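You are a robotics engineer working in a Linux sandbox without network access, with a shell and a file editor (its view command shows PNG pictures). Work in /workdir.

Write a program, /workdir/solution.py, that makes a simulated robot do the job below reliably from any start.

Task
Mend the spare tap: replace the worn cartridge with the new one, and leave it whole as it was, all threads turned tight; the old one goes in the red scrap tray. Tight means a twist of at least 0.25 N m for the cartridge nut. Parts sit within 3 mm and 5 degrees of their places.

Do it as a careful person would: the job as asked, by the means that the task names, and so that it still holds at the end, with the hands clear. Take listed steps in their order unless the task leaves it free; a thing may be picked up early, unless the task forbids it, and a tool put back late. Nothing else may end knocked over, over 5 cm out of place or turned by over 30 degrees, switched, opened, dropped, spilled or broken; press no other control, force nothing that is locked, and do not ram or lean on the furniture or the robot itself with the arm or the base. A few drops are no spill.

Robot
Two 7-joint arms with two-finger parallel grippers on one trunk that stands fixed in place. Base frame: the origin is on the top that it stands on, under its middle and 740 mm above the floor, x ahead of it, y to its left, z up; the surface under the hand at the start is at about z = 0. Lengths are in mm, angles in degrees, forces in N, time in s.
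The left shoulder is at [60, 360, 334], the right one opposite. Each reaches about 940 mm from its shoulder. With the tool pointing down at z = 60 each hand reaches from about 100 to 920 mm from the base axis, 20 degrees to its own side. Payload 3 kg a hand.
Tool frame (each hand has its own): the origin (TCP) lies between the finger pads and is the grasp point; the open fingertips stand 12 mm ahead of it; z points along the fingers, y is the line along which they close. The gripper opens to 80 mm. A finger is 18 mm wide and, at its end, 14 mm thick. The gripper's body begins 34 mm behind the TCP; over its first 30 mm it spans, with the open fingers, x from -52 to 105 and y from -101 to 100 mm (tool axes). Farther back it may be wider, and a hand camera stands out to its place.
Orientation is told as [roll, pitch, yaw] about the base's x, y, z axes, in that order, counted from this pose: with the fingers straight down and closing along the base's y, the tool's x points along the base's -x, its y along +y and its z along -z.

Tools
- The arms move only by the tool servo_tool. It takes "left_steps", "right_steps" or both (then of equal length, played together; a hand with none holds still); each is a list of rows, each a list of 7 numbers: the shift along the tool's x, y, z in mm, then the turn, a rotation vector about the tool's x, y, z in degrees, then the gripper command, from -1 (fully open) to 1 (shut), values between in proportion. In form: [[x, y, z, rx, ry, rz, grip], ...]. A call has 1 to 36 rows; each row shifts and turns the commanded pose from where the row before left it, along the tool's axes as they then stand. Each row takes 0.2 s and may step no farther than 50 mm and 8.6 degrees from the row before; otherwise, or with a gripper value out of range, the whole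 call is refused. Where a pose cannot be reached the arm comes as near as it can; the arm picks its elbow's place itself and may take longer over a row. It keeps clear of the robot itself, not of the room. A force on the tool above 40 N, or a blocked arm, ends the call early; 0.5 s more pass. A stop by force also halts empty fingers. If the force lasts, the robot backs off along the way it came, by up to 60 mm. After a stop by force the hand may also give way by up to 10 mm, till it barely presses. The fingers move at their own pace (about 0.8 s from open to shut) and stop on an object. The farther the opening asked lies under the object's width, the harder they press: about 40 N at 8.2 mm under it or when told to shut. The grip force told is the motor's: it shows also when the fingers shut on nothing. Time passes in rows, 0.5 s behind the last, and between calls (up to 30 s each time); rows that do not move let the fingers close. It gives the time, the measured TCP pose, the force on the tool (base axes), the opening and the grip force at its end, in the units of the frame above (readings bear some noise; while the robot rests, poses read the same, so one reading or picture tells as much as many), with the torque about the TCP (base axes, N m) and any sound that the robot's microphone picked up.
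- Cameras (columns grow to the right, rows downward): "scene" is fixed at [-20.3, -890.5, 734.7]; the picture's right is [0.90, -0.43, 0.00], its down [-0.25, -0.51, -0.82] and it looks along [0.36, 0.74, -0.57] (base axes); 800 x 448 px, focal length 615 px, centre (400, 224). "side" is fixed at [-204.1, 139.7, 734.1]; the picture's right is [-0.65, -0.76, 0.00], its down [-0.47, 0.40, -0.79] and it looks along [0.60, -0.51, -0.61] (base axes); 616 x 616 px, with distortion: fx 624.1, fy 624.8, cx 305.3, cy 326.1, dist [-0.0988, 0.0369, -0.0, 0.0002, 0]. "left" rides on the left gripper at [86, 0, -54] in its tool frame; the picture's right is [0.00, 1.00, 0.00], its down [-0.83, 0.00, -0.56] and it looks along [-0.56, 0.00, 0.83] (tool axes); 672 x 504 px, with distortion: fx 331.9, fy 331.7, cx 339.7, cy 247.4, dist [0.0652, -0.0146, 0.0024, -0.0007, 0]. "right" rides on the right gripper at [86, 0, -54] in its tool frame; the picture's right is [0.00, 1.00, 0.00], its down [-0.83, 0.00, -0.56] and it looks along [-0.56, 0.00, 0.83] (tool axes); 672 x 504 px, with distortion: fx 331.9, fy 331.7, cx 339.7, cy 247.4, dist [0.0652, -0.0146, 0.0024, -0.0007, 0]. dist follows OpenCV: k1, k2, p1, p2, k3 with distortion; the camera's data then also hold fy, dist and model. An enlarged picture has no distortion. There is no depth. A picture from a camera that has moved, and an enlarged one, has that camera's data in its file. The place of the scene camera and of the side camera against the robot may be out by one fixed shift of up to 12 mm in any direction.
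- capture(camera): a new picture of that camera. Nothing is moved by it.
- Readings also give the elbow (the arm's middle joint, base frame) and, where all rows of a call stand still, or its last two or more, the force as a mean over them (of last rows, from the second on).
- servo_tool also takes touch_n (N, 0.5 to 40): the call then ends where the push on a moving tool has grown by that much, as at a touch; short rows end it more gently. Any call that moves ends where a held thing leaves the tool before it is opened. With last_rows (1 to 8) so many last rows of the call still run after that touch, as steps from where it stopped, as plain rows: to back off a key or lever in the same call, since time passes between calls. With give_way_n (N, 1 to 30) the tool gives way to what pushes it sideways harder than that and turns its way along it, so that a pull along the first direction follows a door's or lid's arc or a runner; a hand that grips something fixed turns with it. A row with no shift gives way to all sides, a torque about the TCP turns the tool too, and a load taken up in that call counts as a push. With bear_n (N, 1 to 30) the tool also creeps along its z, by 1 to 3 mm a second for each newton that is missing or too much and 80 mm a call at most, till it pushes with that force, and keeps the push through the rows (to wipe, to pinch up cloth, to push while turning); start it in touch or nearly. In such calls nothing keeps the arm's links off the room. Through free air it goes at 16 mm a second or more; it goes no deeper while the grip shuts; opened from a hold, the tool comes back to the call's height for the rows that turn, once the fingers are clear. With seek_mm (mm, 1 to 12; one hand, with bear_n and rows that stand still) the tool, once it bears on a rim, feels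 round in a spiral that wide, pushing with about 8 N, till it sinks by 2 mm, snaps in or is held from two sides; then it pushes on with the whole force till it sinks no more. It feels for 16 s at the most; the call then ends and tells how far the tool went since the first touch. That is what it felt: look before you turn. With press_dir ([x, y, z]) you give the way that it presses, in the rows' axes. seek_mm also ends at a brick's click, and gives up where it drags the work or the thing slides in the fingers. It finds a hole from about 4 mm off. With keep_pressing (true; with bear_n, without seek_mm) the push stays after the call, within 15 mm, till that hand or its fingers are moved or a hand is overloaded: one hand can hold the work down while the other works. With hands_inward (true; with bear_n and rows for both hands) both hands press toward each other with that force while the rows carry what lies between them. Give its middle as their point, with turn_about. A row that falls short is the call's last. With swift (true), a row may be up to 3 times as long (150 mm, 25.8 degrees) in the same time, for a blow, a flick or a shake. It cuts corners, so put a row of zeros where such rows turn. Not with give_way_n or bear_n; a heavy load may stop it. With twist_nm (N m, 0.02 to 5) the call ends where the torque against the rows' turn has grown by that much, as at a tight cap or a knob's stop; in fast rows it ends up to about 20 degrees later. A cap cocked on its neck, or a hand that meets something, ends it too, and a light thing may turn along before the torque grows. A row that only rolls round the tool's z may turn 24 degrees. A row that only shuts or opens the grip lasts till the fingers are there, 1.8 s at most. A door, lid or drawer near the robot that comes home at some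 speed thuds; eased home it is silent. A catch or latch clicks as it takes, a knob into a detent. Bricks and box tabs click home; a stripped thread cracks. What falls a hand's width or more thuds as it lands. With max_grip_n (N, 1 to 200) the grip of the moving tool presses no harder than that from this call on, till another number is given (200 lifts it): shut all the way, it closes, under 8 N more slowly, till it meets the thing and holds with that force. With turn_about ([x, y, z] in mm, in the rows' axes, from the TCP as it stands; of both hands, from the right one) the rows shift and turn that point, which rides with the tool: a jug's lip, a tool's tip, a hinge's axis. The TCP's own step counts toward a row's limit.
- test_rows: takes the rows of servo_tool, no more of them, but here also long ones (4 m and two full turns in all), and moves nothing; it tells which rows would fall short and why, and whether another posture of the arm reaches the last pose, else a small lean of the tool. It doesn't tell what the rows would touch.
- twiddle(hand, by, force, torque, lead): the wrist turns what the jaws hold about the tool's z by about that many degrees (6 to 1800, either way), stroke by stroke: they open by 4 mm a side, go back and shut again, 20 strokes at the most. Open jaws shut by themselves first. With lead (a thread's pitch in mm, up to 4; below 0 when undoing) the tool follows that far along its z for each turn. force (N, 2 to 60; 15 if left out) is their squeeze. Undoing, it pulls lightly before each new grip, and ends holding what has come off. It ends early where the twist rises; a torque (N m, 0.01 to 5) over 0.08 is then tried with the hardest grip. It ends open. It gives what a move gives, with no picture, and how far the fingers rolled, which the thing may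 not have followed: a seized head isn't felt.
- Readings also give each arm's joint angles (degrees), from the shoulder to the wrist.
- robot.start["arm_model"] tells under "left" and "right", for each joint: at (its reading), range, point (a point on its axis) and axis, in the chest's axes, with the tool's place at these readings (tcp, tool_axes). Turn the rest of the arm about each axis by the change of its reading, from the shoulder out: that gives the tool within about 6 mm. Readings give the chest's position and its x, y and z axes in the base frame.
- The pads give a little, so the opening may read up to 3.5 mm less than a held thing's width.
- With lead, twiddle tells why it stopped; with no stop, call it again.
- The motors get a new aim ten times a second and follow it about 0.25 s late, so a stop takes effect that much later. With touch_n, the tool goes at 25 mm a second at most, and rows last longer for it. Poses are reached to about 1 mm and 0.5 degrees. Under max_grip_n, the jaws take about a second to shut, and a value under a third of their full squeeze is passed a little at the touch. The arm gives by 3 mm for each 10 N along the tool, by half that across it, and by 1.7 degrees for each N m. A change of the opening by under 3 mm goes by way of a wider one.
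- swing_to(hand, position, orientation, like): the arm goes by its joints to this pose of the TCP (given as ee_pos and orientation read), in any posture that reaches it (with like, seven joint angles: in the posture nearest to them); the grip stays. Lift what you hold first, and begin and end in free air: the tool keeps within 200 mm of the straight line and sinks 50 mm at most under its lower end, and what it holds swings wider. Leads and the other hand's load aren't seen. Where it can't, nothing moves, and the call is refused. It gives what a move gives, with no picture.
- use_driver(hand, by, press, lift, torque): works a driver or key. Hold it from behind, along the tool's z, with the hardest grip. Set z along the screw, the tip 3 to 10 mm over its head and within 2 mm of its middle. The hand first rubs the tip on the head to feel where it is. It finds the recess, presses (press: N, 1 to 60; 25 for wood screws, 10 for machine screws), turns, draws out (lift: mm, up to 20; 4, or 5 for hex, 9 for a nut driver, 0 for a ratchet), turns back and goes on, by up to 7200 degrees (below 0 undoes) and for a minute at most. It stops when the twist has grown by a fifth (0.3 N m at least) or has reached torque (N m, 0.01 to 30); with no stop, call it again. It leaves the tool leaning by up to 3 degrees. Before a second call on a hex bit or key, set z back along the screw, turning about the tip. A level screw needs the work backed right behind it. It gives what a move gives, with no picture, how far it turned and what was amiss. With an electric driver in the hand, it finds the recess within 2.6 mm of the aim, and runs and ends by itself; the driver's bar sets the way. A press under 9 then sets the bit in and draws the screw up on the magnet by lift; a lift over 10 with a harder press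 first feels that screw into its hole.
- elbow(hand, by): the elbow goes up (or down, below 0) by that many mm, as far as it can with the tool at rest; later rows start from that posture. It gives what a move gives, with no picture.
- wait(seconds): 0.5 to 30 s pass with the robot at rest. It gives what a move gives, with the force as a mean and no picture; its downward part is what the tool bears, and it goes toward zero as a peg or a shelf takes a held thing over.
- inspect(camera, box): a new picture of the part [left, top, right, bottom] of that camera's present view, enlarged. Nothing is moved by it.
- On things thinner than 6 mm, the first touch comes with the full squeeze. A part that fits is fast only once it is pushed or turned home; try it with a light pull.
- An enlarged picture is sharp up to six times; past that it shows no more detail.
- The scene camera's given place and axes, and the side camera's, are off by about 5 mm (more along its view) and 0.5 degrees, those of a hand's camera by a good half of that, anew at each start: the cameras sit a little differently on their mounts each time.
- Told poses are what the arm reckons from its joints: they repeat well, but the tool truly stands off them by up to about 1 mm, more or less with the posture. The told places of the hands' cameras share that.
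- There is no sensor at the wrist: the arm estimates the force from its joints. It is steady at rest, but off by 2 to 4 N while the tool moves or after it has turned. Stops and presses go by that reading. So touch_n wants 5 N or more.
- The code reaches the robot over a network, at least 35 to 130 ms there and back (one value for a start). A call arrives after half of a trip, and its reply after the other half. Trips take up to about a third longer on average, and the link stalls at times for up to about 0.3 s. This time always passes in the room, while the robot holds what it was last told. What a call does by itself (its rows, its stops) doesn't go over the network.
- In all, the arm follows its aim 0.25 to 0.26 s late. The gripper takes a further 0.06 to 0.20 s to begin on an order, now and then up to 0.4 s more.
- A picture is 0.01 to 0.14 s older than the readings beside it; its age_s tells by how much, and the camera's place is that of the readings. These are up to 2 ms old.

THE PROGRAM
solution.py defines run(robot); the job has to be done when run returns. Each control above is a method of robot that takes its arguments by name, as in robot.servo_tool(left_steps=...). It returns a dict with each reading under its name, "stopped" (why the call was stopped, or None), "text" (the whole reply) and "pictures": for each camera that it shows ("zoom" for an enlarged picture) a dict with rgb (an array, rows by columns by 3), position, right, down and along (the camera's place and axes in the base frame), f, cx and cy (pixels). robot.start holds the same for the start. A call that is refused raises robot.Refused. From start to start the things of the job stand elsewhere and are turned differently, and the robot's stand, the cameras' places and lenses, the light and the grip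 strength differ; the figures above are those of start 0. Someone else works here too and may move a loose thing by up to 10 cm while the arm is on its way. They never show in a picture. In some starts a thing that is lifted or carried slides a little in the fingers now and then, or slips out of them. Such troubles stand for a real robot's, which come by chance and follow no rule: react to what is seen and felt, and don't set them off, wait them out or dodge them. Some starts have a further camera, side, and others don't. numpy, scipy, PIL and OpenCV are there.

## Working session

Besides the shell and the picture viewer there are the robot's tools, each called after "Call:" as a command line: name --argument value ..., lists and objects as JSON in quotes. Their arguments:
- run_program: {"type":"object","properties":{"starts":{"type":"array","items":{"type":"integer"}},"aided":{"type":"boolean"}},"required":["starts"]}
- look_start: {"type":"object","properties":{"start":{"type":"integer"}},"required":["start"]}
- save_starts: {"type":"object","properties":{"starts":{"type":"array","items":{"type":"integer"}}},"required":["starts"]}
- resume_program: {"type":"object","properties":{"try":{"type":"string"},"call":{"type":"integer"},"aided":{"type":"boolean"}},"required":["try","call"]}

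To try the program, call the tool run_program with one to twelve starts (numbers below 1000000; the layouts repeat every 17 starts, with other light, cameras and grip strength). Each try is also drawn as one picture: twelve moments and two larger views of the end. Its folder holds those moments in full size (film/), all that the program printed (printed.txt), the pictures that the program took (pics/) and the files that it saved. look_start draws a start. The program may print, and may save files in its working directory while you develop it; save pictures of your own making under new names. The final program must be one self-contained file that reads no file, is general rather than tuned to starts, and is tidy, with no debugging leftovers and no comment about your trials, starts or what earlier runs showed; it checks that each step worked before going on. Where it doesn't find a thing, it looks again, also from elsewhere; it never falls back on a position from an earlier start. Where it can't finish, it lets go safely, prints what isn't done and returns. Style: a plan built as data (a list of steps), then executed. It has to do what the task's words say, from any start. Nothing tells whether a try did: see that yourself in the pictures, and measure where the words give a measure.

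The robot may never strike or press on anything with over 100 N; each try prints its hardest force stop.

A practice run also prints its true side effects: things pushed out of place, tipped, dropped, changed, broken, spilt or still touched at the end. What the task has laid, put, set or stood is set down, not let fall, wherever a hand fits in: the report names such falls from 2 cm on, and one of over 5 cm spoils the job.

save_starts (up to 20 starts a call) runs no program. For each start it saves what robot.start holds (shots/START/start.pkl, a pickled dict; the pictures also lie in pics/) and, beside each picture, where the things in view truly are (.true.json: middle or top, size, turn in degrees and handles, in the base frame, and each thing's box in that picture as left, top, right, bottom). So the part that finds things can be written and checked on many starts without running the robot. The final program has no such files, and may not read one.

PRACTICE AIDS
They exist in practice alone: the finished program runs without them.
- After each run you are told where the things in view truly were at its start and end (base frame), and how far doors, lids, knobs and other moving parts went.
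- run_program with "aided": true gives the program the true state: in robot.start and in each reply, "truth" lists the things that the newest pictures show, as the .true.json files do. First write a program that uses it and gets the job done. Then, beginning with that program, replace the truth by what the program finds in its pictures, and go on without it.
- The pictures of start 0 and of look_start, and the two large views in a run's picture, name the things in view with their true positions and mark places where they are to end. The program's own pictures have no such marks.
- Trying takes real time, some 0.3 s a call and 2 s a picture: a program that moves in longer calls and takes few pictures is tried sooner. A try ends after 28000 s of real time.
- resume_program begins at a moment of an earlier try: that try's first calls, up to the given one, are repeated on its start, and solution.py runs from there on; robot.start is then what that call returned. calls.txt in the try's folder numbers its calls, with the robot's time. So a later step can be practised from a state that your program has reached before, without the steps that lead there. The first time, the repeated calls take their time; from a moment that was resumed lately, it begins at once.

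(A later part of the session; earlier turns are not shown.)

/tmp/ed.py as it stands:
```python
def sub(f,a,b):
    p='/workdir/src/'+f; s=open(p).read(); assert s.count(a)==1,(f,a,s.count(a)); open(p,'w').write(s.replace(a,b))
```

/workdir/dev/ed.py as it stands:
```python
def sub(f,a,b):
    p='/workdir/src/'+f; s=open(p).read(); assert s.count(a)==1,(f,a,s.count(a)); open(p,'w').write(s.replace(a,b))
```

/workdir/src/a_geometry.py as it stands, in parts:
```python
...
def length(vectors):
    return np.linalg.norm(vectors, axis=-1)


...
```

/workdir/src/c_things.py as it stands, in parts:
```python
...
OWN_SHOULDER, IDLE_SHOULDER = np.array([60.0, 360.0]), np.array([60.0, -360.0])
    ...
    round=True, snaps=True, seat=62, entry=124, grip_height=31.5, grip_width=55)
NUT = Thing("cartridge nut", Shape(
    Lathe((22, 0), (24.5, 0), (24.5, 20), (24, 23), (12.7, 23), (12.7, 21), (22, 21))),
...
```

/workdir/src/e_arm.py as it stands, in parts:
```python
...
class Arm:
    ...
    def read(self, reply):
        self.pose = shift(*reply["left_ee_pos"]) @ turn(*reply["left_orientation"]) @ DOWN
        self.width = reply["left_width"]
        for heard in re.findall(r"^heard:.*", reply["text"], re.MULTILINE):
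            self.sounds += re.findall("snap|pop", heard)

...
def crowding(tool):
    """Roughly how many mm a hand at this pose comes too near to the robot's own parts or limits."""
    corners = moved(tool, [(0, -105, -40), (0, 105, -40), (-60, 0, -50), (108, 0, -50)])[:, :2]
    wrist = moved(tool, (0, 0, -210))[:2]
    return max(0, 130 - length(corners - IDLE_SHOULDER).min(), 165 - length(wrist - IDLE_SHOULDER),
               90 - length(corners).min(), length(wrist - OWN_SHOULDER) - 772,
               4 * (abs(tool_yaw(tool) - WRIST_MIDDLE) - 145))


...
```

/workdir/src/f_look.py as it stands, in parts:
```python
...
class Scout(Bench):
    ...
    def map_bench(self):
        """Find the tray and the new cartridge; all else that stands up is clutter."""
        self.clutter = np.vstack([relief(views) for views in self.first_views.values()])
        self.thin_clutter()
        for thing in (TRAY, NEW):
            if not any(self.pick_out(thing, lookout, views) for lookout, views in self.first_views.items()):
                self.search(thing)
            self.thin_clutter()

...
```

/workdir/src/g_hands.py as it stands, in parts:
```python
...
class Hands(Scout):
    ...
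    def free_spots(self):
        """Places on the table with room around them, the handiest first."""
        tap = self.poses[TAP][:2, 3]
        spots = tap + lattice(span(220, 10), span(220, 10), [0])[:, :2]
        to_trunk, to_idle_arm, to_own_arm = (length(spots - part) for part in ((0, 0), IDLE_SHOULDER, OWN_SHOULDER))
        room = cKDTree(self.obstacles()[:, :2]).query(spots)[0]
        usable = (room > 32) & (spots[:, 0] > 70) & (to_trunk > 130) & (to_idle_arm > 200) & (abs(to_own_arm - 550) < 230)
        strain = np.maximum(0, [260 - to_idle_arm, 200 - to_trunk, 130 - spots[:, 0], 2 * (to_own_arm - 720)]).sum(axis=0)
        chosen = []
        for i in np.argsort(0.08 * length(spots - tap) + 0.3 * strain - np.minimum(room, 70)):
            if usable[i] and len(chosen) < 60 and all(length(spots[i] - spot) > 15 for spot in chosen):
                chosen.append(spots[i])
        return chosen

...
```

```bash
cd /workdir && cat > /tmp/e1.py <<'EOF'
exec(open('/workdir/dev/ed.py').read())
sub('e_arm.py','90 - length(corners).min()','65 - length(corners).min()')
sub('e_arm.py','130 - length(corners - IDLE_SHOULDER).min(), 165 -','127 - length(corners - IDLE_SHOULDER).min(), 168 -')
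sub('g_hands.py','(spots[:, 0] > 70) & (to_trunk > 130) & (to_idle_arm > 200) & (abs(to_own_arm - 550) < 230)','(spots[:, 0] > 45) & (to_trunk > 125) & (to_idle_arm > 200) & (abs(to_own_arm - 550) < 228)')
EOF
python3 /tmp/e1.py; python3 dev/t16.py '020_start30';  python3 dev/t16.py '019_start16'; for s in 17 19 20 21 22 23 24 25 28 30 31 32; do echo -n "$s fails $(grep -c '? fails' runs/020_start$s/log.txt) "; grep "   hold " runs/020_start$s/log.txt | sed 's/   hold //; s/cartridge nut/nut/; s/ cartridge//; s/ yaw.*tilt//; s/, /,/g' | tr '\n' ' '; echo; done; grep -h "locate" runs/020*/log.txt | awk '{for(i=1;i<=NF;i++) if($i=="share") print $2,$(i+1)}' | sort | awk '{if(c[$1]++<5) printf "%s %s; ",$1,$2}'
```

```text
start30 [ 276. -340.    0. -230.] gap 11 [ 146.  -80.    0. -230.] gap 10 [  56. -120.   -0.  -10.] gap 18 [ 246. -106.    0. -180.] gap 30 l0 r l0 r l0 r l0 r 8s
start16 [ 166. -111.   -0. -220.] gap 14 [ 346. -301.    0.   -0.] gap 15 [ 116. -161.   -0. -100.] gap 13 [ 286. -108.    0. -180.] gap 30 l0 r l0 r l0 r l0 r 7s
17 fails 11 lever [-0.8,-0.3,-16.3] 0.2 dome [-0.1,0.7,-31.5] 0.1 nut [0.7,0.7,-19.0] 0.1 worn [0.6,-0.2,-62.5] 0.1 new [-0.4,0.5,-62.6] 0.2 new [-1.6,0.1,-63.9] 0.1 nut [6.1,0.6,-18.5] 14.9 nut [-0.8,0.3,-20.7] 0.1 dome [-0.3,0.1,-31.9] 0.2 lever [-0.1,0.4,-16.6] 0.2 
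19 fails 0 lever [-0.5,0.0,-18.4] 3.2 dome [0.6,-0.8,-32.3] 0.3 nut [-1.6,0.7,-19.3] 0.2 worn [0.6,-0.6,-62.9] 0.2 new [-0.6,0.7,-62.5] 0.2 nut [-0.4,0.2,-18.9] 0.1 dome [-0.2,-0.3,-32.0] 0.1 lever [0.1,0.7,-16.8] 0.1 
20 fails 0 lever [0.5,0.2,-16.4] 0.3 dome [0.6,0.7,-32.3] 0.2 nut [-0.7,-0.4,-19.7] 0.2 worn [1.2,-0.7,-62.3] 0.2 new [1.1,-0.4,-62.7] 0.1 nut [-1.0,0.3,-19.4] 0.1 dome [0.2,-0.3,-31.0] 0.0 lever [0.2,-0.5,-16.7] 0.0 
21 fails 1 lever [-0.5,0.6,-16.4] 0.2 dome [-0.6,0.5,-32.2] 0.1 nut [-1.6,0.5,-18.8] 0.2 worn [0.2,-0.0,-62.4] 0.1 new [-0.2,0.2,-63.1] 0.3 nut [0.7,0.6,-18.3] 0.0 dome [-0.3,0.1,-32.3] 0.0 lever [0.6,0.5,-18.1] 0.1 
22 fails 0 lever [0.9,0.8,-16.3] 0.1 dome [0.2,-0.9,-32.2] 0.2 nut [0.9,-0.9,-19.0] 0.2 worn [-0.6,-0.3,-62.3] 0.2 new [-0.7,0.7,-62.6] 0.1 nut [1.2,-1.1,-19.7] 0.2 dome [0.5,-0.1,-30.8] 0.0 lever [1.3,0.4,-16.7] 0.1 
23 fails 0 lever [0.1,0.4,-16.9] 0.2 dome [0.4,-0.4,-33.1] 0.1 nut [-0.8,-0.4,-20.1] 0.1 
24 fails 0 lever [0.3,0.9,-16.7] 0.0 dome [0.4,0.6,-32.7] 0.2 nut [-1.6,-0.1,-19.7] 0.2 worn [0.5,0.2,-62.8] 0.1 new [-0.0,0.5,-62.0] 0.2 nut [0.7,0.5,-19.0] 0.1 dome [-1.0,-0.2,-31.7] 0.2 lever [-0.6,-0.1,-16.4] 0.2 
25 fails 2 lever [-0.4,-0.5,-16.1] 0.1 dome [-0.2,0.5,-32.9] 0.3 nut [-0.3,0.7,-19.6] 0.1 worn [-0.2,0.1,-62.7] 0.1 new [-0.6,0.8,-62.6] 0.0 nut [-3.6,0.1,-18.8] 15.0 dome [-0.3,0.6,-32.7] 0.1 lever [-1.3,0.1,-17.1] 0.3 
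28 fails 1 lever [1.9,0.1,-16.1] 0.2 dome [-0.3,0.7,-32.1] 0.1 nut [-0.3,-0.5,-19.2] 0.1 worn [0.2,-0.2,-61.4] 0.0 new [-0.6,-1.0,-61.9] 0.2 nut [0.4,0.2,-19.2] 0.1 dome [0.1,-0.6,-31.3] 0.1 lever [1.8,-0.2,-15.1] 0.3 
30 fails 11 lever [2.3,-0.3,-17.0] 0.2 dome [0.8,-0.5,-31.8] 0.3 
31 fails 14 lever [-0.6,0.3,-15.5] 0.0 dome [1.1,-0.4,-32.0] 0.2 nut [0.5,0.7,-19.4] 0.1 worn [0.6,0.5,-63.2] 0.2 new [1.0,-0.1,-63.1] 0.1 nut [-0.2,0.3,-19.5] 0.2 dome [-0.6,-0.3,-31.6] 0.3 lever [0.6,0.4,-16.6] 0.1 
32 fails 3 lever [1.5,0.9,-18.9] 0.3 dome [1.1,-0.5,-35.1] 0.3 nut [0.4,0.6,-22.6] 1.0 worn [0.5,0.3,-61.7] 0.2 new [0.2,0.6,-63.1] 0.1 nut [1.2,0.4,-21.0] 1.0 dome [-0.3,0.3,-31.4] 0.1 lever [1.6,0.8,-19.5] 0.4 
cartridge 0.12; cartridge 0.31; cartridge 0.41; cartridge 0.73; cartridge 0.76; dome 0.59; dome 0.60; dome 0.62; dome 0.69; dome 0.71; lever 0.65; lever 0.66; lever 0.67; lever 0.67; lever 0.68; new 0.51; new 0.78; new 0.78; new 0.78; new 0.81; worn 0.39; worn 0.40; worn 0.40; worn 0.40; worn 0.41; 
```

```bash
cd /workdir && cat dev/build.sh && dev/build.sh && wc -l solution.py src/*.py && ls runs | tail -20
```

```text
#!/bin/bash
cd /workdir; cat src/[a-h]_*.py > solution.py; [ "$1" = final ] || cat dev/tail.py $1 >> solution.py; python3 -m py_compile solution.py && wc -l solution.py
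1518 solution.py
  1518 solution.py
   124 src/a_geometry.py
   157 src/b_shapes.py
    78 src/c_things.py
   296 src/d_vision.py
   165 src/e_arm.py
   212 src/f_look.py
   169 src/g_hands.py
   259 src/h_job.py
  2978 total
018_start5
018_start7
018_start9
019_start1
019_start16
020_start17
020_start19
020_start20
020_start21
020_start22
020_start23
020_start24
020_start25
020_start28
020_start30
020_start31
020_start32
021_start24
022_start24
023_start30
```

```bash
cd /workdir && cat src/a_*.py src/b_*.py src/c_*.py
```

```text
"""Mend the spare tap: strip it, swap its cartridge, and build it up again.

The left arm does the work and sees with its own hand camera; the right arm is
turned out of the way. Poses are 4x4 matrices in the base frame, lengths are in
mm and angles in degrees. The job itself is the list PLAN at the end.
"""
import itertools
import math
import re
from contextlib import suppress
from dataclasses import dataclass
from functools import cache, cached_property
from typing import NamedTuple

import cv2
import numpy as np
from scipy.ndimage import gaussian_filter1d
from scipy.optimize import least_squares
from scipy.spatial import cKDTree
from scipy.spatial.transform import Rotation


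class Mishap(Exception):
    """Something went wrong that a fresh look and another attempt may put right."""


class Misplaced(Mishap):
    """A thing was found to stand elsewhere than thought, before any harm was done."""


class Unfinished(Exception):
    """A step of the plan cannot be done."""


# ---------------------------------------------------------------- poses

def shift(x=0.0, y=0.0, z=0.0):
    pose = np.eye(4)
    pose[:3, 3] = x, y, z
    return pose


def turn(roll=0.0, pitch=0.0, yaw=0.0):
    pose = np.eye(4)
    pose[:3, :3] = Rotation.from_euler("xyz", [roll, pitch, yaw], degrees=True).as_matrix()
    return pose


DOWN = turn(pitch=180)
inverse = np.linalg.inv


def moved(pose, points):
    return np.asarray(points, float) @ pose[:3, :3].T + pose[:3, 3]


def length(vectors):
    return np.linalg.norm(vectors, axis=-1)


def unit(vectors):
    return vectors / np.maximum(length(vectors), 1e-9)[..., None]


def wrapped(angle, middle=0.0, period=360.0):
    return (angle - middle + period / 2) % period - period / 2 + middle


def bearing(vector):
    return math.degrees(math.atan2(vector[1], vector[0]))


def tilt_of(pose):
    return math.degrees(math.acos(np.clip(pose[2, 2], -1, 1)))


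def raised(pose, height):
    return shift(z=height) @ pose


def backed_off(tool, distance):
    return tool @ shift(z=-distance)


def screw(motion, about=(0, 0, 0)):
    """A small shift and a small turn (in radians) about a point, as a pose."""
    pose = shift(*np.add(about, motion[:3]))
    pose[:3, :3] = Rotation.from_rotvec(motion[3:]).as_matrix()
    return pose @ shift(*np.negative(about))


def span(half, step):
    return np.arange(-half, half + step / 2, step)


def lattice(xs, ys, zs):
    return np.array(list(itertools.product(xs, ys, zs)), float)


def tool_pose(position, yaw, lean=0.0):
    """Fingers down; a lean above 0 swings them toward the camera's side."""
    return shift(*position) @ turn(pitch=lean, yaw=yaw) @ DOWN


def tool_coordinates(pose):
    """x, y, z, roll, pitch and yaw of a tool pose, the yaw within the wrist's range."""
    roll, pitch, yaw = Rotation.from_matrix((pose @ DOWN)[:3, :3]).as_euler("xyz", degrees=True)
    return np.array([*pose[:3, 3], roll, pitch, wrapped(yaw, WRIST_MIDDLE)])


def tool_yaw(pose):
    return tool_coordinates(pose)[5]


def glide(start, end, step=40.0, eased=True):
    """Tool poses on the straight way from start to end, one for each row."""
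    first, last = tool_coordinates(start), tool_coordinates(end)
    rows = max(length((last - first)[:3]) / step, length((last - first)[3:]) / 7.5, 1e-3)
    shares = np.linspace(0, 1, math.ceil(rows * (math.pi / 2 if eased else 1)) + 1)[1:]
    if eased:
        shares = (1 - np.cos(math.pi * shares)) / 2
    return [shift(*c[:3]) @ turn(*c[3:]) @ DOWN for c in first + np.outer(shares, last - first)]


# ---------------------------------------------------------------- shapes

class Lathe:
    """A solid of revolution about z. Its (radius, z) outline runs anticlockwise."""

    CELL, RIM = 0.2, 4.0

    def __init__(self, *outline, at=np.eye(4)):
        self.at = at
        self.corners = np.array(outline, float)
        self.sides = np.roll(self.corners, -1, axis=0) - self.corners
        self.normals = unit(self.sides[:, ::-1] * [1, -1])
        self.low = np.array([0, self.corners[:, 1].min() - self.RIM])
        self.high = self.corners.max(axis=0) + self.RIM
        columns, rows = np.round((self.high - self.low) / self.CELL).astype(int) + 1
        solid = np.zeros((rows, columns), np.uint8)
        cv2.fillPoly(solid, [np.round((self.corners - self.low) / self.CELL).astype(np.int32)], 1)
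        self.field = self.CELL * (cv2.distanceTransform(1 - solid, cv2.DIST_L2, 5)
                                  - cv2.distanceTransform(solid, cv2.DIST_L2, 5))

    def distance(self, points):
        flat = np.stack([np.hypot(points[..., 0], points[..., 1]), points[..., 2]], axis=-1)
        near = np.clip(flat, self.low, self.high)
        cell = np.round((near - self.low) / self.CELL).astype(int)
        return self.field[cell[..., 1], cell[..., 0]] + length(flat - near)

    @staticmethod
    def spun(flat, angles):
        """Points or directions (radius, z) set round the axis at these angles."""
        radius, z, angles = np.broadcast_arrays(flat[..., 0], flat[..., 1], angles)
        return np.stack([radius * np.cos(angles), radius * np.sin(angles), z], axis=-1)

    def surface(self, spacing):
        for corner, side in zip(self.corners, self.sides):
            for flat in corner + np.outer(shares_of(length(side), spacing), side):
                if flat[0] > 0:
                    yield self.spun(flat, math.tau * shares_of(math.tau * flat[0], spacing))

    def lines(self, eye, spacing):
        """Points and tangents of the creases and silhouettes that an eye might see."""
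        for i, (corner, side, normal) in enumerate(zip(self.corners, self.sides, self.normals)):
            if corner[0] > 0:
                angles = math.tau * shares_of(math.tau * corner[0], spacing)
                ring = self.spun(corner, angles)
                before, after = (np.sum(self.spun(n, angles) * (eye - ring), axis=1) > 0
                                 for n in (self.normals[i - 1], normal))
                keep = before | after if self.normals[i - 1] @ normal < 0.78 else before != after
                yield ring[keep], self.spun(np.array([1, 0]), angles[keep] + math.pi / 2)
            if normal[0] > 0.05:
                reach = corner[0] - normal[1] * (eye[2] - corner[1]) / normal[0]
                if abs(reach) < length(eye[:2]):
                    flat = corner + np.outer(shares_of(length(side), spacing), side)
                    for sign in (-1, 1):
                        angle = math.atan2(eye[1], eye[0]) + sign * math.acos(reach / length(eye[:2]))
                        yield self.spun(flat, angle), self.spun(unit(side) + 0 * flat, angle)


class Block:
    """A box between two opposite corners."""

    def __init__(self, low, high, at=np.eye(4)):
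        self.at = at @ shift(*np.add(low, high) / 2)
        self.half = np.abs(np.subtract(high, low)) / 2

    def distance(self, points):
        beyond = np.abs(points) - self.half
        return length(np.maximum(beyond, 0)) + np.minimum(beyond.max(axis=-1), 0)

    def surface(self, spacing):
        steps = [np.linspace(-h, h, math.ceil(2 * h / spacing) + 1) for h in self.half]
        grid = np.stack(np.meshgrid(*steps), axis=-1).reshape(-1, 3)
        yield grid[self.distance(grid) > -1e-6]

    def lines(self, eye, spacing):
        for axis, signs in itertools.product(range(3), itertools.product((-1, 1), repeat=2)):
            tangent = np.eye(3)[axis]
            along = (2 * shares_of(2 * self.half[axis], spacing) - 1) * self.half[axis]
            points = np.insert(signs, axis, 0) * self.half + np.outer(along, tangent)
            yield points, tangent + 0 * points


def shares_of(extent, spacing):
    count = max(1, round(extent / spacing))
    return (np.arange(count) + 0.5) / count


class Shape:
    """A rigid body made of lathes, blocks and other shapes."""

    def __init__(self, *pieces, at=np.eye(4)):
        self.at = at
        self.pieces = [(piece, inverse(piece.at)) for piece in pieces]

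    def distance(self, points):
        """How far each point is outside the body; below 0 within it."""
        return np.min([piece.distance(moved(back, points)) for piece, back in self.pieces], axis=0)

    def surface(self, spacing):
        return [moved(piece.at, points) for piece, _ in self.pieces for points in piece.surface(spacing)]

    @cached_property
    def cloud(self):
        return np.vstack(self.surface(4.0))

    @cached_property
    def middle(self):
        return (self.cloud.min(axis=0) + self.cloud.max(axis=0)) / 2

    @cached_property
    def radius(self):
        return length(self.cloud - self.middle).max()

    def lines(self, eye, spacing):
        return [(moved(piece.at, points), tangents @ piece.at[:3, :3].T) for piece, back in self.pieces
                for points, tangents in piece.lines(moved(back, eye), spacing)]

    def hides(self, points, eye):
        """For each point, whether the body lies between it and the eye."""
        rays, reach = unit(eye - points), length(eye - points)
        travelled = np.full(len(points), 1.0)
        hidden = np.zeros(len(points), bool)
        live = np.flatnonzero(length(np.cross(self.middle - points, rays)) < self.radius)
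        while len(live):
            gap = self.distance(points[live] + rays[live] * travelled[live, None])
            hidden[live] = gap < -0.45
            travelled[live] += np.maximum(gap, 1.0)
            live = live[~hidden[live] & (travelled[live] < reach[live] - 45)]
        return hidden


def lowest(shape, pose):
    return moved(pose, shape.cloud)[:, 2].min()


def mismatch(shape, pose, other_pose):
    return length(moved(pose, shape.cloud) - moved(other_pose, shape.cloud)).max()


def clearance(shape, pose, points):
    near = points[length(points - moved(pose, shape.middle)) < shape.radius + 30]
    return shape.distance(moved(inverse(pose), near)).min(initial=30.0)


def has_room(shape, pose, others):
    """Whether a body at this pose would keep out of the table and the other bodies."""
    points = moved(pose, shape.cloud[::3])
    depths = np.min([points[:, 2] + 2] + [body.distance(moved(inverse(at), points)) for body, at in others], axis=0)
    return np.mean(depths < -3) < 0.05


def settled(shape, pose, floor):
    """How a body comes to rest on a floor from this pose: upright, on its side or upside down."""
    axis = unit(np.cross(pose[:3, 2], (0, 0, 1))) * math.radians(wrapped(tilt_of(pose), period=90))
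    pose = screw([0, 0, 0, *axis], moved(pose, shape.middle)) @ pose
    return raised(pose, floor - lowest(shape, pose))


# ---------------------------------------------------------------- the robot and the things

OWN_SHOULDER, IDLE_SHOULDER = np.array([60.0, 360.0]), np.array([60.0, -360.0])
WRIST_MIDDLE = -115.0
FULLY_OPEN = 80.0
CAMERA = (86.0, 0.0, -54.0)


@cache
def finger_shapes(opening):
    inner = opening / 2
    return [Shape(block) for side in (-1, 1) for block in (
        Block((-9, side * inner, -10), (9, side * (inner + 14), 12)),
        Block((-11, side * inner, -34), (11, side * (inner + 26), -10)))]


@cache
def hand_shape(opening):
    return Shape(*finger_shapes(opening),
                 Block((-32, -101, -130), (32, 101, -34)),
                 Block((-52, -45, -130), (0, 45, -40)),
                 Block((60, -25, -110), (108, 25, -34)),
                 Block((-70, -70, -290), (70, 70, -130)))


ANY_TILT = tuple((tilt, 0) for tilt in (0, 15, 30, 50, 70, 90, 110, 130, 150, 165, 180))


@dataclass(eq=False)
class Thing:
    """A thing's own frame has its origin under its middle and its z along its axis."""
    name: str
    shape: Shape
    colour: tuple = None         # hue and least saturation; None for steel
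    postures: tuple = ANY_TILT   # (tilt, spin about its axis) in which it may come to rest
    round: bool = False          # any turn about its axis will do
    snaps: bool = False          # it is held in the tap by a catch
    seat: float = 0.0            # height of its foot in the whole tap
    entry: float = 0.0           # height of its foot where it is just clear of the tap
    grip_height: float = 0.0     # where the fingers hold it
    grip_width: float = 0.0


TAP = Thing("tap", Shape(
    Block((-44, -44, 0), (44, 44, 11)), Block((-12, -68, 0), (12, 68, 3)),
    Lathe((0, 11), (31, 11), (31, 14), (27.5, 15), (27.5, 62), (21, 62), (21, 84), (18.5, 84), (18.5, 58), (0, 58)),
    Lathe((0, 0), (10, 0), (10, 88), (0, 88), at=shift(20, 0, 37) @ turn(pitch=75))))
TRAY_FLOOR = 4.0
TRAY = Thing("scrap tray", Shape(
    Block((-50, -50, 0), (50, 50, TRAY_FLOOR)),
    *(Block((46, -50, 0), (50, 50, 25), at=turn(yaw=yaw)) for yaw in (0, 90, 180, 270))),
    colour=(8, 0.27))
DOTS = np.array([(0, 7, 25.3), (0, -7, 25.3)])
LEVER = Thing("lever", Shape(
    Lathe((0, 0), (19, 0), (19, 14.7), (0, 14.7)), Lathe((0, 14.7), (19, 14.7), (18.8, 20.7), (16, 25), (0, 25)),
    Block((17, -6.5, 16.7), (72.4, 6.5, 21.6)),
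    *(Lathe((0, -5), (2.75, -5), (2.75, 0), (0, 0), at=shift(*dot)) for dot in DOTS)),
    postures=((0, 0), (17, 0), (90, 80), (90, -80), (180, 0)),
    snaps=True, seat=108, entry=124, grip_height=16, grip_width=38)
DOME = Thing("dome", Shape(
    Lathe((26, 0), (27.65, 0), (27.65, 35), (26.3, 39.5), (23, 42.8), (18.5, 44.3), (13.4, 44.3), (13.4, 42.3),
          (18, 42.3), (22, 41), (25, 38), (26, 35))),
    round=True, snaps=True, seat=62, entry=124, grip_height=31.5, grip_width=55)
NUT = Thing("cartridge nut", Shape(
    Lathe((22, 0), (24.5, 0), (24.5, 20), (24, 23), (12.7, 23), (12.7, 21), (22, 21))),
    colour=(-73, 0.45), round=True, seat=74, entry=124, grip_height=18.5, grip_width=49)
CARTRIDGE = Shape(
    Lathe((0, 0), (17.5, 0), (17.5, 35.7), (12.1, 35.7), (12.1, 47), (11, 48), (0, 48)),
    Block((-4.5, -4.5, 48), (4.5, 4.5, 65.5)), Block((-20.4, -3.8, 12), (-17, 3.8, 30)))
WORN = Thing("worn cartridge", CARTRIDGE, colour=(-42, 0.09), seat=58, entry=84, grip_height=62, grip_width=9)
NEW = Thing("new cartridge", CARTRIDGE, colour=(122, 0.3), seat=58, entry=84, grip_height=62, grip_width=9)

THREAD_PITCH, THREAD_TURNS = 2.0, 3.0
THREAD_LENGTH = THREAD_PITCH * THREAD_TURNS
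LEAST_TWIST, TIGHTENING_TWIST = 0.25, 0.55   # N m
WRIST_GIVE = 1.7                             # degrees for each N m
```

```bash
cd /workdir && cat src/d_*.py src/e_*.py
```

```text
# ---------------------------------------------------------------- seeing

SURE = 0.55   # a thing counts as seen when this share of its outline is found


def blurred(image, sigma):
    return cv2.GaussianBlur(np.asarray(image, np.float32), (0, 0), sigma)


def widened(image, by):
    return cv2.dilate(np.asarray(image, np.float32), np.ones((2 * by + 1,) * 2, np.uint8))


def level_grid(middle, half, cell):
    """A square of points on a level plane."""
    xs, ys = np.meshgrid(span(half, cell), span(half, cell))
    return np.dstack([xs, ys, 0 * xs]) + middle


def peaks(scores, count, apart):
    """Indices of the highest local maxima of a map."""
    tops = np.argwhere((scores == widened(scores, apart)) & (scores > 0))
    return [tuple(top) for top in tops[np.argsort(-scores[tuple(tops.T)])[:count]]]


class Eye:
    """The left hand's camera, with the error of its mount and its colour cast."""

    def __init__(self, arm):
        self.arm = arm
        self.mount = np.eye(4)
        self.first = View(self, arm.robot.start["pictures"]["left"], arm.pose, arm.width)
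        self.cast = np.median(self.first.chroma[self.first.free == 0], axis=0)

    def look(self, point=None, radius=None):
        """A picture without distortion: of all in view, or enlarged about a point."""
        size = np.array(self.first.free.shape[::-1])
        middle = half = size / 2
        if point is not None:
            point = moved(self.first.tool @ inverse(self.arm.pose), point)
            half = half * min(1, radius / self.first.pixel_size(point) / half[1])
            middle = np.clip(self.first.pixels(point), half, size - half)
        reply = self.arm.robot.inspect(camera="left", box=[int(v) for v in (*middle - half, *middle + half)])
        return View(self, reply["pictures"]["zoom"], self.arm.pose, self.arm.width)


class View:
    """One picture from the hand camera, in logarithms of brightness."""

    def __init__(self, camera, picture, tool, opening):
        self.camera, self.tool = camera, tool
        self.told = np.eye(4)
        self.told[:3] = np.transpose([picture[key] for key in ("right", "down", "along", "position")])
        self.focal, self.centre = picture["f"], np.array([picture["cx"], picture["cy"]]) - 0.5
        self.image = np.log(np.asarray(picture["rgb"], np.float32) + 12)
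        self.remount()
        self.free = np.ones(self.image.shape[:2], np.float32)
        for finger in finger_shapes(round(opening)):
            self.cover(finger, tool)

    def remount(self):
        pose = self.told @ self.camera.mount
        self.eye, self.back = pose[:3, 3], inverse(pose)

    def pixels(self, points):
        local = moved(self.back, points)
        return self.focal * local[..., :2] / np.maximum(local[..., 2:], 1.0) + self.centre

    def pixel_size(self, point):
        return max(moved(self.back, point)[2], 30.0) / self.focal

    def sample(self, image, points):
        """The values of an image at a 2-D array of points."""
        return cv2.remap(image, self.pixels(points).astype(np.float32), None, cv2.INTER_LINEAR)

    def patch(self, shape, pose):
        """The pixels that a body takes up."""
        hull = cv2.convexHull(np.round(self.pixels(moved(pose, shape.cloud))).astype(np.int32))
        return cv2.fillConvexPoly(np.zeros_like(self.free), hull, 1)

    def cover(self, shape, pose):
        """Leave a body's pixels out of all that follows."""
        self.free *= 1 - widened(self.patch(shape, pose), 3)

    def shows(self, points):
        return self.sample(self.free, points) > 0.99

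    @property
    def chroma(self):
        smooth = blurred(self.image, 1.0)
        return smooth[..., ::2] - smooth[..., 1:2]

    def coloured_like(self, thing):
        chroma = self.chroma - self.camera.cast
        if thing.colour is None:
            return length(chroma) < 0.3
        hue, saturation = thing.colour
        return chroma @ turn(yaw=hue)[:2, 0] > np.maximum(saturation, 0.94 * length(chroma))

    @cached_property
    def noise(self):
        return 0.7 * np.median(length(gaussian_filter1d(cv2.blur(self.image, (1, 5)), 1.0, axis=1, order=1)))

    @cached_property
    def edges(self):
        """Each sharp edge as a vector of length up to 1 at twice its angle."""
        dy, dx = np.gradient(blurred(self.image, 1.0), axis=(0, 1))
        slope = np.sqrt((dx * dx + dy * dy).sum(axis=2))
        ridge = np.maximum(slope - blurred(slope, 2.5), 0) ** 2
        doubled = np.dstack([(dx * dx - dy * dy).sum(axis=2), (2 * dx * dy).sum(axis=2)])
        return unit(doubled) * (ridge / (ridge + (1.5 * np.median(slope)) ** 2 + 1e-9))[..., None]

    def outline(self, shape, pose, others, spacing):
        """Points on the shape's visible edges, and the directions along these."""
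        points, along = map(np.vstack, zip(*shape.lines(moved(inverse(pose), self.eye), spacing)))
        points, along = moved(pose, points), along @ pose[:3, :3].T
        seen = self.shows(points[None])[0] & (length(np.cross(along, unit(points - self.eye))) > 0.25)
        for body, at in [(shape, pose), *others]:
            seen[seen] = ~body.hides(moved(inverse(at), points[seen]), moved(inverse(at), self.eye))
        return points[seen], along[seen]

    def crossings(self, points, along, reach):
        """Looks across each edge point: gives the directions, the offsets and the strength of an edge at each."""
        pixel = self.pixel_size(points.mean(axis=0))
        across = unit(np.cross(along, points - self.eye))
        offsets = 0.7 * pixel * span(math.ceil(reach / (0.7 * pixel)) + 4, 1)
        lines = points[:, None] + across[:, None] * offsets[:, None]
        values = np.mean([self.sample(self.image, lines + along[:, None] * slide)
                          for slide in span(1, 0.5) * max(0.7, pixel)], axis=0)
        slope = length(gaussian_filter1d(values, 1.4, axis=1, order=1, mode="nearest"))
        ridge = np.maximum(slope - gaussian_filter1d(slope, 4, axis=1), 0) ** 2
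        is_peak = slope == cv2.dilate(slope, np.ones((1, 3), np.uint8))
        return across, offsets, is_peak * ridge / (ridge + (1.5 * self.noise) ** 2 + 1e-9)


def find_dots(views, middle, half, cell):
    """Pairs of a red and a blue dot like those on the lever, level with `middle`, the clearest first."""
    grid = level_grid(middle, half, cell)
    maps = []
    for view in views:
        warmth = view.sample(view.image, grid) @ np.float32([1, -0.3, -0.7])
        spots = blurred(warmth, 1.5 / cell) - blurred(warmth, 3.5 / cell)
        maps.append(spots * (blurred(view.shows(grid), 3 / cell) > 0.95))
    spots = np.median(maps, axis=0)

    def lone_spots(signed):
        for peak in peaks(signed, 40, round(4 / cell)):
            away = length(grid - grid[peak])
            strength = signed[peak] - signed[abs(away - 7) < cell / 2].max()
            if strength > 0.05:
                weights = np.maximum(signed / signed[peak] - 0.5, 0) * (away < 4)
                yield strength, np.tensordot(weights, grid, 2) / weights.sum()

    pairs = [(min(red[0], blue[0]), np.array([red[1], blue[1]]))
             for red, blue in itertools.product(lone_spots(spots), lone_spots(-spots))
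             if abs(length(red[1] - blue[1]) - length(DOTS[0] - DOTS[1])) < 2.5]
    return [dots for _, dots in sorted(pairs, key=lambda pair: -pair[0])]


def calibrate(sightings, lever):
    """The camera's true place on its mount and the lever's pose, from (view, dots) seen from several sides."""
    seen = [(view.told, unit(moved(view.back, dots)), length(dots - view.eye)) for view, dots in sightings]

    def unpack(values):
        return screw(values[:6]), shift(*values[6:9]) @ lever @ turn(yaw=values[9])

    def errors(values):
        mount, pose = unpack(values)
        misses = [(unit(moved(inverse(told @ mount) @ pose, DOTS)) - rays) * far[:, None] / (0.08 + 0.0005 * far[0])
                  for told, rays, far in seen]
        return np.concatenate([np.ravel(misses), values[:3] / (2, 2, 5), values[3:6] / 0.005, [values[8] / 0.7]])

    values = np.zeros(10)
    for loss in ("soft_l1", "cauchy"):
        values = least_squares(errors, values, x_scale=[1, 1, 1, .005, .005, .005, 1, 1, 1, 1], loss=loss, f_scale=3).x
    return unpack(values)


class Fit(NamedTuple):
    pose: np.ndarray
    share: float = 0.0            # of the visible outline that lies on edges
    evidence: float = -math.inf   # grows with the length of outline found, and falls with that missed


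def refine(shape, pose, views, others, slack, axes=np.eye(4)):
    """Pull the shape's outline onto the nearest edges.

    slack tells how freely it may shift along (mm) and turn about (degrees) the given axes.
    """
    freedom = np.kron(np.eye(2), axes[:3, :3]) * [*slack[:3], *np.radians(slack[3:])]
    gone = np.zeros(6)
    for widths in ((1.8, 1.8, 1.4, 1.2), (1.4, 1.2, 1.0, 0.8), (0.8, 0.6, 0.5), (0.5, 0.35, 0.35)):
        middle, looks = moved(pose, shape.middle), []
        for view in views:
            points, along = view.outline(shape, pose, others, 1.5)
            if len(points):
                across, offsets, strength = view.crossings(points, along, 3 * widths[0])
                effect = np.hstack([across, np.cross(points - middle, across)]) @ freedom
                looks.append((effect, offsets, strength, max(0.7 * view.pixel_size(middle), 0.55 * (len(views) > 1))))
        if not looks:
            return Fit(pose)
        motion = np.zeros(6)
        for width in widths:
            stiffness, pull, found = np.eye(6), -gone, []
            for effect, offsets, strength, finest in looks:
                misses = (offsets - (effect @ motion)[:, None]) / max(width, finest)
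                votes = strength * np.exp(-0.5 * misses ** 2)
                trust = 0.1 / (votes.sum(axis=1) + 0.3) / max(width, finest) ** 2
                stiffness += effect.T * (trust * votes.sum(axis=1)) @ effect
                pull += effect.T @ (trust * (votes @ offsets))
                found.append((strength * (abs(misses) < 1.5)).max(axis=1))
            motion = np.linalg.solve(stiffness, pull)
        pose, gone = screw(freedom @ motion, middle) @ pose, gone + motion
    found = np.concatenate(found)
    return Fit(pose, found.sum() / (len(found) + 10), np.sum(found - 0.45))


def best_fit(shape, guesses, offsets, views, others, slack, axes):
    """Slide each guessed pose by each offset, and refine the few that lie best on the edges."""
    spread = [blurred(view.edges, max(1.4 / view.pixel_size(guesses[0][:3, 3]), 1)) for view in views]
    ranked = []
    for guess in guesses:
        total, count = np.zeros(len(offsets)), 30 * len(views)
        for view, edges in zip(views, spread):
            points, along = view.outline(shape, guess, others, 3.5)
            if len(points):
                u, v = unit(view.pixels(points + along) - view.pixels(points)).T
                total += np.einsum("opc,cp->o", view.sample(edges, offsets[:, None] + points), [v * v - u * u, -2 * u * v])
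                count += len(points)
        ranked.append((total.max() / count, shift(*offsets[total.argmax()]) @ guess))
    ranked.sort(key=lambda entry: -entry[0])
    poses = itertools.islice((pose for _, pose in ranked if has_room(shape, pose, others)), 8)
    return max((refine(shape, pose, views, others, slack, axes) for pose in poses),
               key=lambda fit: fit.evidence, default=Fit(guesses[0]))


def locate(thing, guesses, offsets, views, others, slack, axes=np.eye(4)):
    """The thing's pose, if its outline and its colour are found near one of the guesses; else None.

    One view alone may not show a cartridge's key, so it can only change the guessed spin a little.
    """
    fit = best_fit(thing.shape, guesses, offsets, views, others, slack, axes)
    if not thing.round:
        spins = [fit.pose @ turn(yaw=spin) for spin in span(180 if len(views) > 1 else 40, 10)]
        fit = best_fit(thing.shape, spins, lattice(*[span(1.5, 1.5)] * 3) * np.sign(slack[:3]), views, others, slack, axes)
    colours = np.concatenate([view.coloured_like(thing)[view.patch(thing.shape, fit.pose) * view.free > 0]
                              for view in views])
    return fit.pose if fit.share > SURE and colours.mean() > 0.15 else None


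def find_tray(views, middle, half):
    """The pose of the square that holds the most of the tray's colour, if it holds enough; else None."""
    cell = 2.0
    grid = level_grid((*middle[:2], TRAY.shape.middle[2]), half, cell)
    votes = np.mean([view.sample((2 * view.coloured_like(TRAY) - 1) * view.free, grid) for view in views], axis=0)
    found = [(0.3, None)]
    for yaw in range(0, 90, 5):
        square = TRAY.shape.distance(moved(turn(yaw=-yaw), level_grid((0, 0, 1), 72, cell))) < 0
        scores = blurred(cv2.filter2D(votes, -1, square / square.sum(), borderType=cv2.BORDER_CONSTANT), 2)
        found += [(scores[peak], shift(*grid[peak][:2]) @ turn(yaw=yaw)) for peak in peaks(scores, 1, 1)]
    return max(found, key=lambda entry: entry[0])[1]


def likely_places(thing, views, earlier_views):
    """Places on the table with edges of the thing's colour that the earlier views, if any, do not have."""
    grid = level_grid((*np.mean([view.eye[:2] for view in views], axis=0), 20), 400, 2.0)
    total = 0
    for view, earlier in itertools.zip_longest(views, earlier_views):
        edges = view.sample(widened(length(view.edges) > 0.4, 1) * widened(view.coloured_like(thing), 1) * view.free, grid)
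        if earlier:
            edges *= earlier.sample(1 - widened(length(earlier.edges) > 0.2, 3), grid)
        total += blurred(edges, thing.shape.radius / 4)
    return [grid[peak] for peak in peaks(total, 4, 15) if total[peak] > 0.1]


def relief(views):
    """Points on whatever is not level with the table: along each ray, the height at which the views agree."""
    eye = np.mean([view.eye for view in views], axis=0)
    rays = (level_grid((*eye[:2], 0), 440, 2.0) - eye) / eye[2]
    details = [(blurred(view.image, 0.8) - blurred(view.image, 3)).mean(axis=2) for view in views]
    layers = [np.dstack([detail * view.free, view.free]) for view, detail in zip(views, details)]
    best, heights, on_table = np.zeros((3, *rays.shape[:2]))
    for height in range(-40, 300, 4):
        points = eye + rays * (eye[2] - height)
        values, shown = np.moveaxis([view.sample(layer, points) for view, layer in zip(views, layers)], -1, 0)
        energy = (values ** 2).sum(axis=0)
        shared = (values.sum(axis=0) ** 2 - energy) / np.maximum(shown.sum(axis=0) - 1, 2)
        agreement = blurred(shared, 3) / (blurred(energy, 3) + 0.02 ** 2)
        heights[agreement > best] = height
        best = np.maximum(best, agreement)
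        if abs(height) < 9:
            on_table = np.maximum(on_table, agreement)
    points = (eye + rays * (eye[2] - heights)[..., None])[best > np.maximum(0.7, on_table + 0.25)]
    return points[cKDTree(points).query_ball_point(points, 10, return_length=True) > 25][::7]


# ---------------------------------------------------------------- moving

OPEN_SPACE = np.array([330.0, -100.0])
TRACKING_NOISE = np.diag(np.repeat([0.5, 0.005], 3) ** 2)   # mm and radians


class Arm:
    """The left arm. `pose` is what it reads; `aim` is the pose that its rows are counted from.

    A stop leaves the aim unknown, so it is estimated from the readings; `doubt` is its covariance.
    """

    def __init__(self, robot):
        self.robot = robot
        self.sounds = []
        self.read(robot.start)
        self.aim, self.doubt = self.pose, TRACKING_NOISE
        self.opening = min(self.width, FULLY_OPEN)

    def read(self, reply):
        self.pose = shift(*reply["left_ee_pos"]) @ turn(*reply["left_orientation"]) @ DOWN
        self.width = reply["left_width"]
        for heard in re.findall(r"^heard:.*", reply["text"], re.MULTILINE):
            self.sounds += re.findall("snap|pop", heard)

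    def rows(self, stations):
        """Rows through the stations, each a tool pose or a new opening of the fingers."""
        rows, aim, opening = [], self.aim, self.opening
        for station in stations:
            step = np.eye(4)
            if np.isscalar(station):
                opening = min(station, FULLY_OPEN)
            else:
                step, aim = inverse(aim) @ station, station
            motion = [*step[:3, 3], *Rotation.from_matrix(step[:3, :3]).as_rotvec(degrees=True)]
            rows.append([round(float(v), 4) for v in (*motion, 1 - 2 * opening / FULLY_OPEN)])
        return rows, aim, opening

    def play(self, stations, **options):
        """Go through the stations. Gives why the robot stopped early, or None."""
        for first in range(0, len(stations), 36):
            rows, aim, opening = self.rows(stations[first:first + 36])
            reply = self.robot.servo_tool(left_steps=rows, **options)
            self.read(reply)
            carry = np.eye(6)
            carry[:3, 3:] = np.cross((aim - self.aim)[:3, 3], np.eye(3))
            self.aim, self.doubt, self.opening = aim, carry @ self.doubt @ carry.T, opening
            stop = "the arm fell short of its aim" if "out of reach" in reply["text"] else reply["stopped"]
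            if stop:
                self.aim, self.doubt = self.pose, 100 * TRACKING_NOISE
                return stop
        return None

    def reaches(self, way):
        """Whether the arm can go through these poses without meeting the robot."""
        stations = []
        for start, end in zip([self.aim, *way], way):
            stations += glide(start, end, eased=False)[::-6][::-1]
        try:
            return "short" not in self.robot.test_rows(left_steps=self.rows(stations)[0])["text"]
        except self.robot.Refused:
            return False

    def move(self, *way, step=40.0):
        """Go through free air, and learn the aim better from where the hand comes to rest."""
        stop = self.play([pose for start, end in zip([self.aim, *way], way) for pose in glide(start, end, step)])
        if stop:
            raise Mishap(stop)
        error = [*(self.pose - self.aim)[:3, 3], *Rotation.from_matrix((self.pose @ inverse(self.aim))[:3, :3]).as_rotvec()]
        gain = self.doubt @ inverse(self.doubt + TRACKING_NOISE)
        self.aim = screw(gain @ error, self.aim[:3, 3]) @ self.aim
        self.doubt = self.doubt - gain @ self.doubt + 0.003 * TRACKING_NOISE

    def feel(self, target, force, step=4.0):
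        """Creep toward the target till something resists. Gives the way that is left."""
        way, left, doubt = unit((target - self.aim)[:3, 3]), math.inf, self.doubt
        for _ in range(4):
            stop = self.play(glide(self.aim, target, step, eased=False), touch_n=force)
            before, left = left, (target - self.pose)[:3, 3] @ way
            if not stop or "on the row's line" not in stop:
                break
            self.aim, self.doubt = shift(*-left * way) @ target, doubt + TRACKING_NOISE
            if before - left < 1.0 or left < 1.5:
                break
        return left

    def fingers(self, opening):
        self.play([opening])


def crowding(tool):
    """Roughly how many mm a hand at this pose comes too near to the robot's own parts or limits."""
    corners = moved(tool, [(0, -105, -40), (0, 105, -40), (-60, 0, -50), (108, 0, -50)])[:, :2]
    wrist = moved(tool, (0, 0, -210))[:2]
    return max(0, 127 - length(corners - IDLE_SHOULDER).min(), 168 - length(wrist - IDLE_SHOULDER),
               65 - length(corners).min(), length(wrist - OWN_SHOULDER) - 772,
               4 * (abs(tool_yaw(tool) - WRIST_MIDDLE) - 145))


def easiest_yaw(point):
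    """The yaw that turns the hand's narrow side to the idle arm."""
    return wrapped(bearing(IDLE_SHOULDER - point[:2]), WRIST_MIDDLE)


def toward_open_space(tool, distance):
    way = OPEN_SPACE - tool[:2, 3]
    return shift(*unit(way) * min(distance, length(way))) @ tool


class Bench:
    """Knows where everything is, and takes the hand past it."""

    def __init__(self, robot):
        self.robot = robot
        self.arm = Arm(robot)
        self.poses = {}                    # thing -> where it stands
        self.clutter = np.empty((0, 3))    # points on everything else that rises from the table
        self.held = self.hold = None       # the thing in the fingers, and its pose in the tool frame

    def bodies(self, *apart_from):
        return [(thing.shape, pose) for thing, pose in self.poses.items() if thing not in apart_from]

    def obstacles(self, *apart_from):
        return np.vstack([self.clutter] + [moved(pose, shape.cloud) for shape, pose in self.bodies(*apart_from)])

    def seat_of(self, thing):
        return raised(self.poses[TAP], thing.seat)

    def on_tap(self, pose):
        return length((pose - self.poses[TAP])[:2, 3]) < 30 and pose[2, 3] > 45

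    def is_clear(self, way, margin):
        points = self.obstacles()
        riders = [(hand_shape(FULLY_OPEN), np.eye(4))]
        if self.held:
            riders = [(hand_shape(self.held.grip_width), np.eye(4)), (self.held.shape, self.hold)]
        return all(min(clearance(shape, tool @ at, points), lowest(shape, tool @ at)) > margin
                   for start, end in zip(way, way[1:]) for tool in glide(start, end, 15, eased=False)
                   for shape, at in riders)

    def way_to(self, target, *onward):
        """A way up, across and down to the target from which the arm can go onward, or None."""
        start = self.arm.aim
        if not self.is_clear([raised(target, 45), target], 3):
            return None
        for detour in (0, 130):
            for height in np.arange(min(start[2, 3], target[2, 3]), 420, 15):
                first, last = (raised(end, max(0, height - end[2, 3])) for end in (start, target))
                way = [first, *(toward_open_space(end, detour) for end in (first, last) if detour), last]
                if self.is_clear(way, 14):
                    if self.arm.reaches([*way, target, *onward]):
                        return [*way, target]
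                    break
        return None

    def go_to_first(self, choices, what, tries=90):
        """Each choice is (target, poses onward from it, result). Goes to the first that can be done."""
        for target, onward, result in itertools.islice(choices, tries):
            way = self.way_to(target, *onward)
            if way:
                self.arm.move(*way)
                return result
        raise Mishap(f"the arm finds no way to {what}")
```

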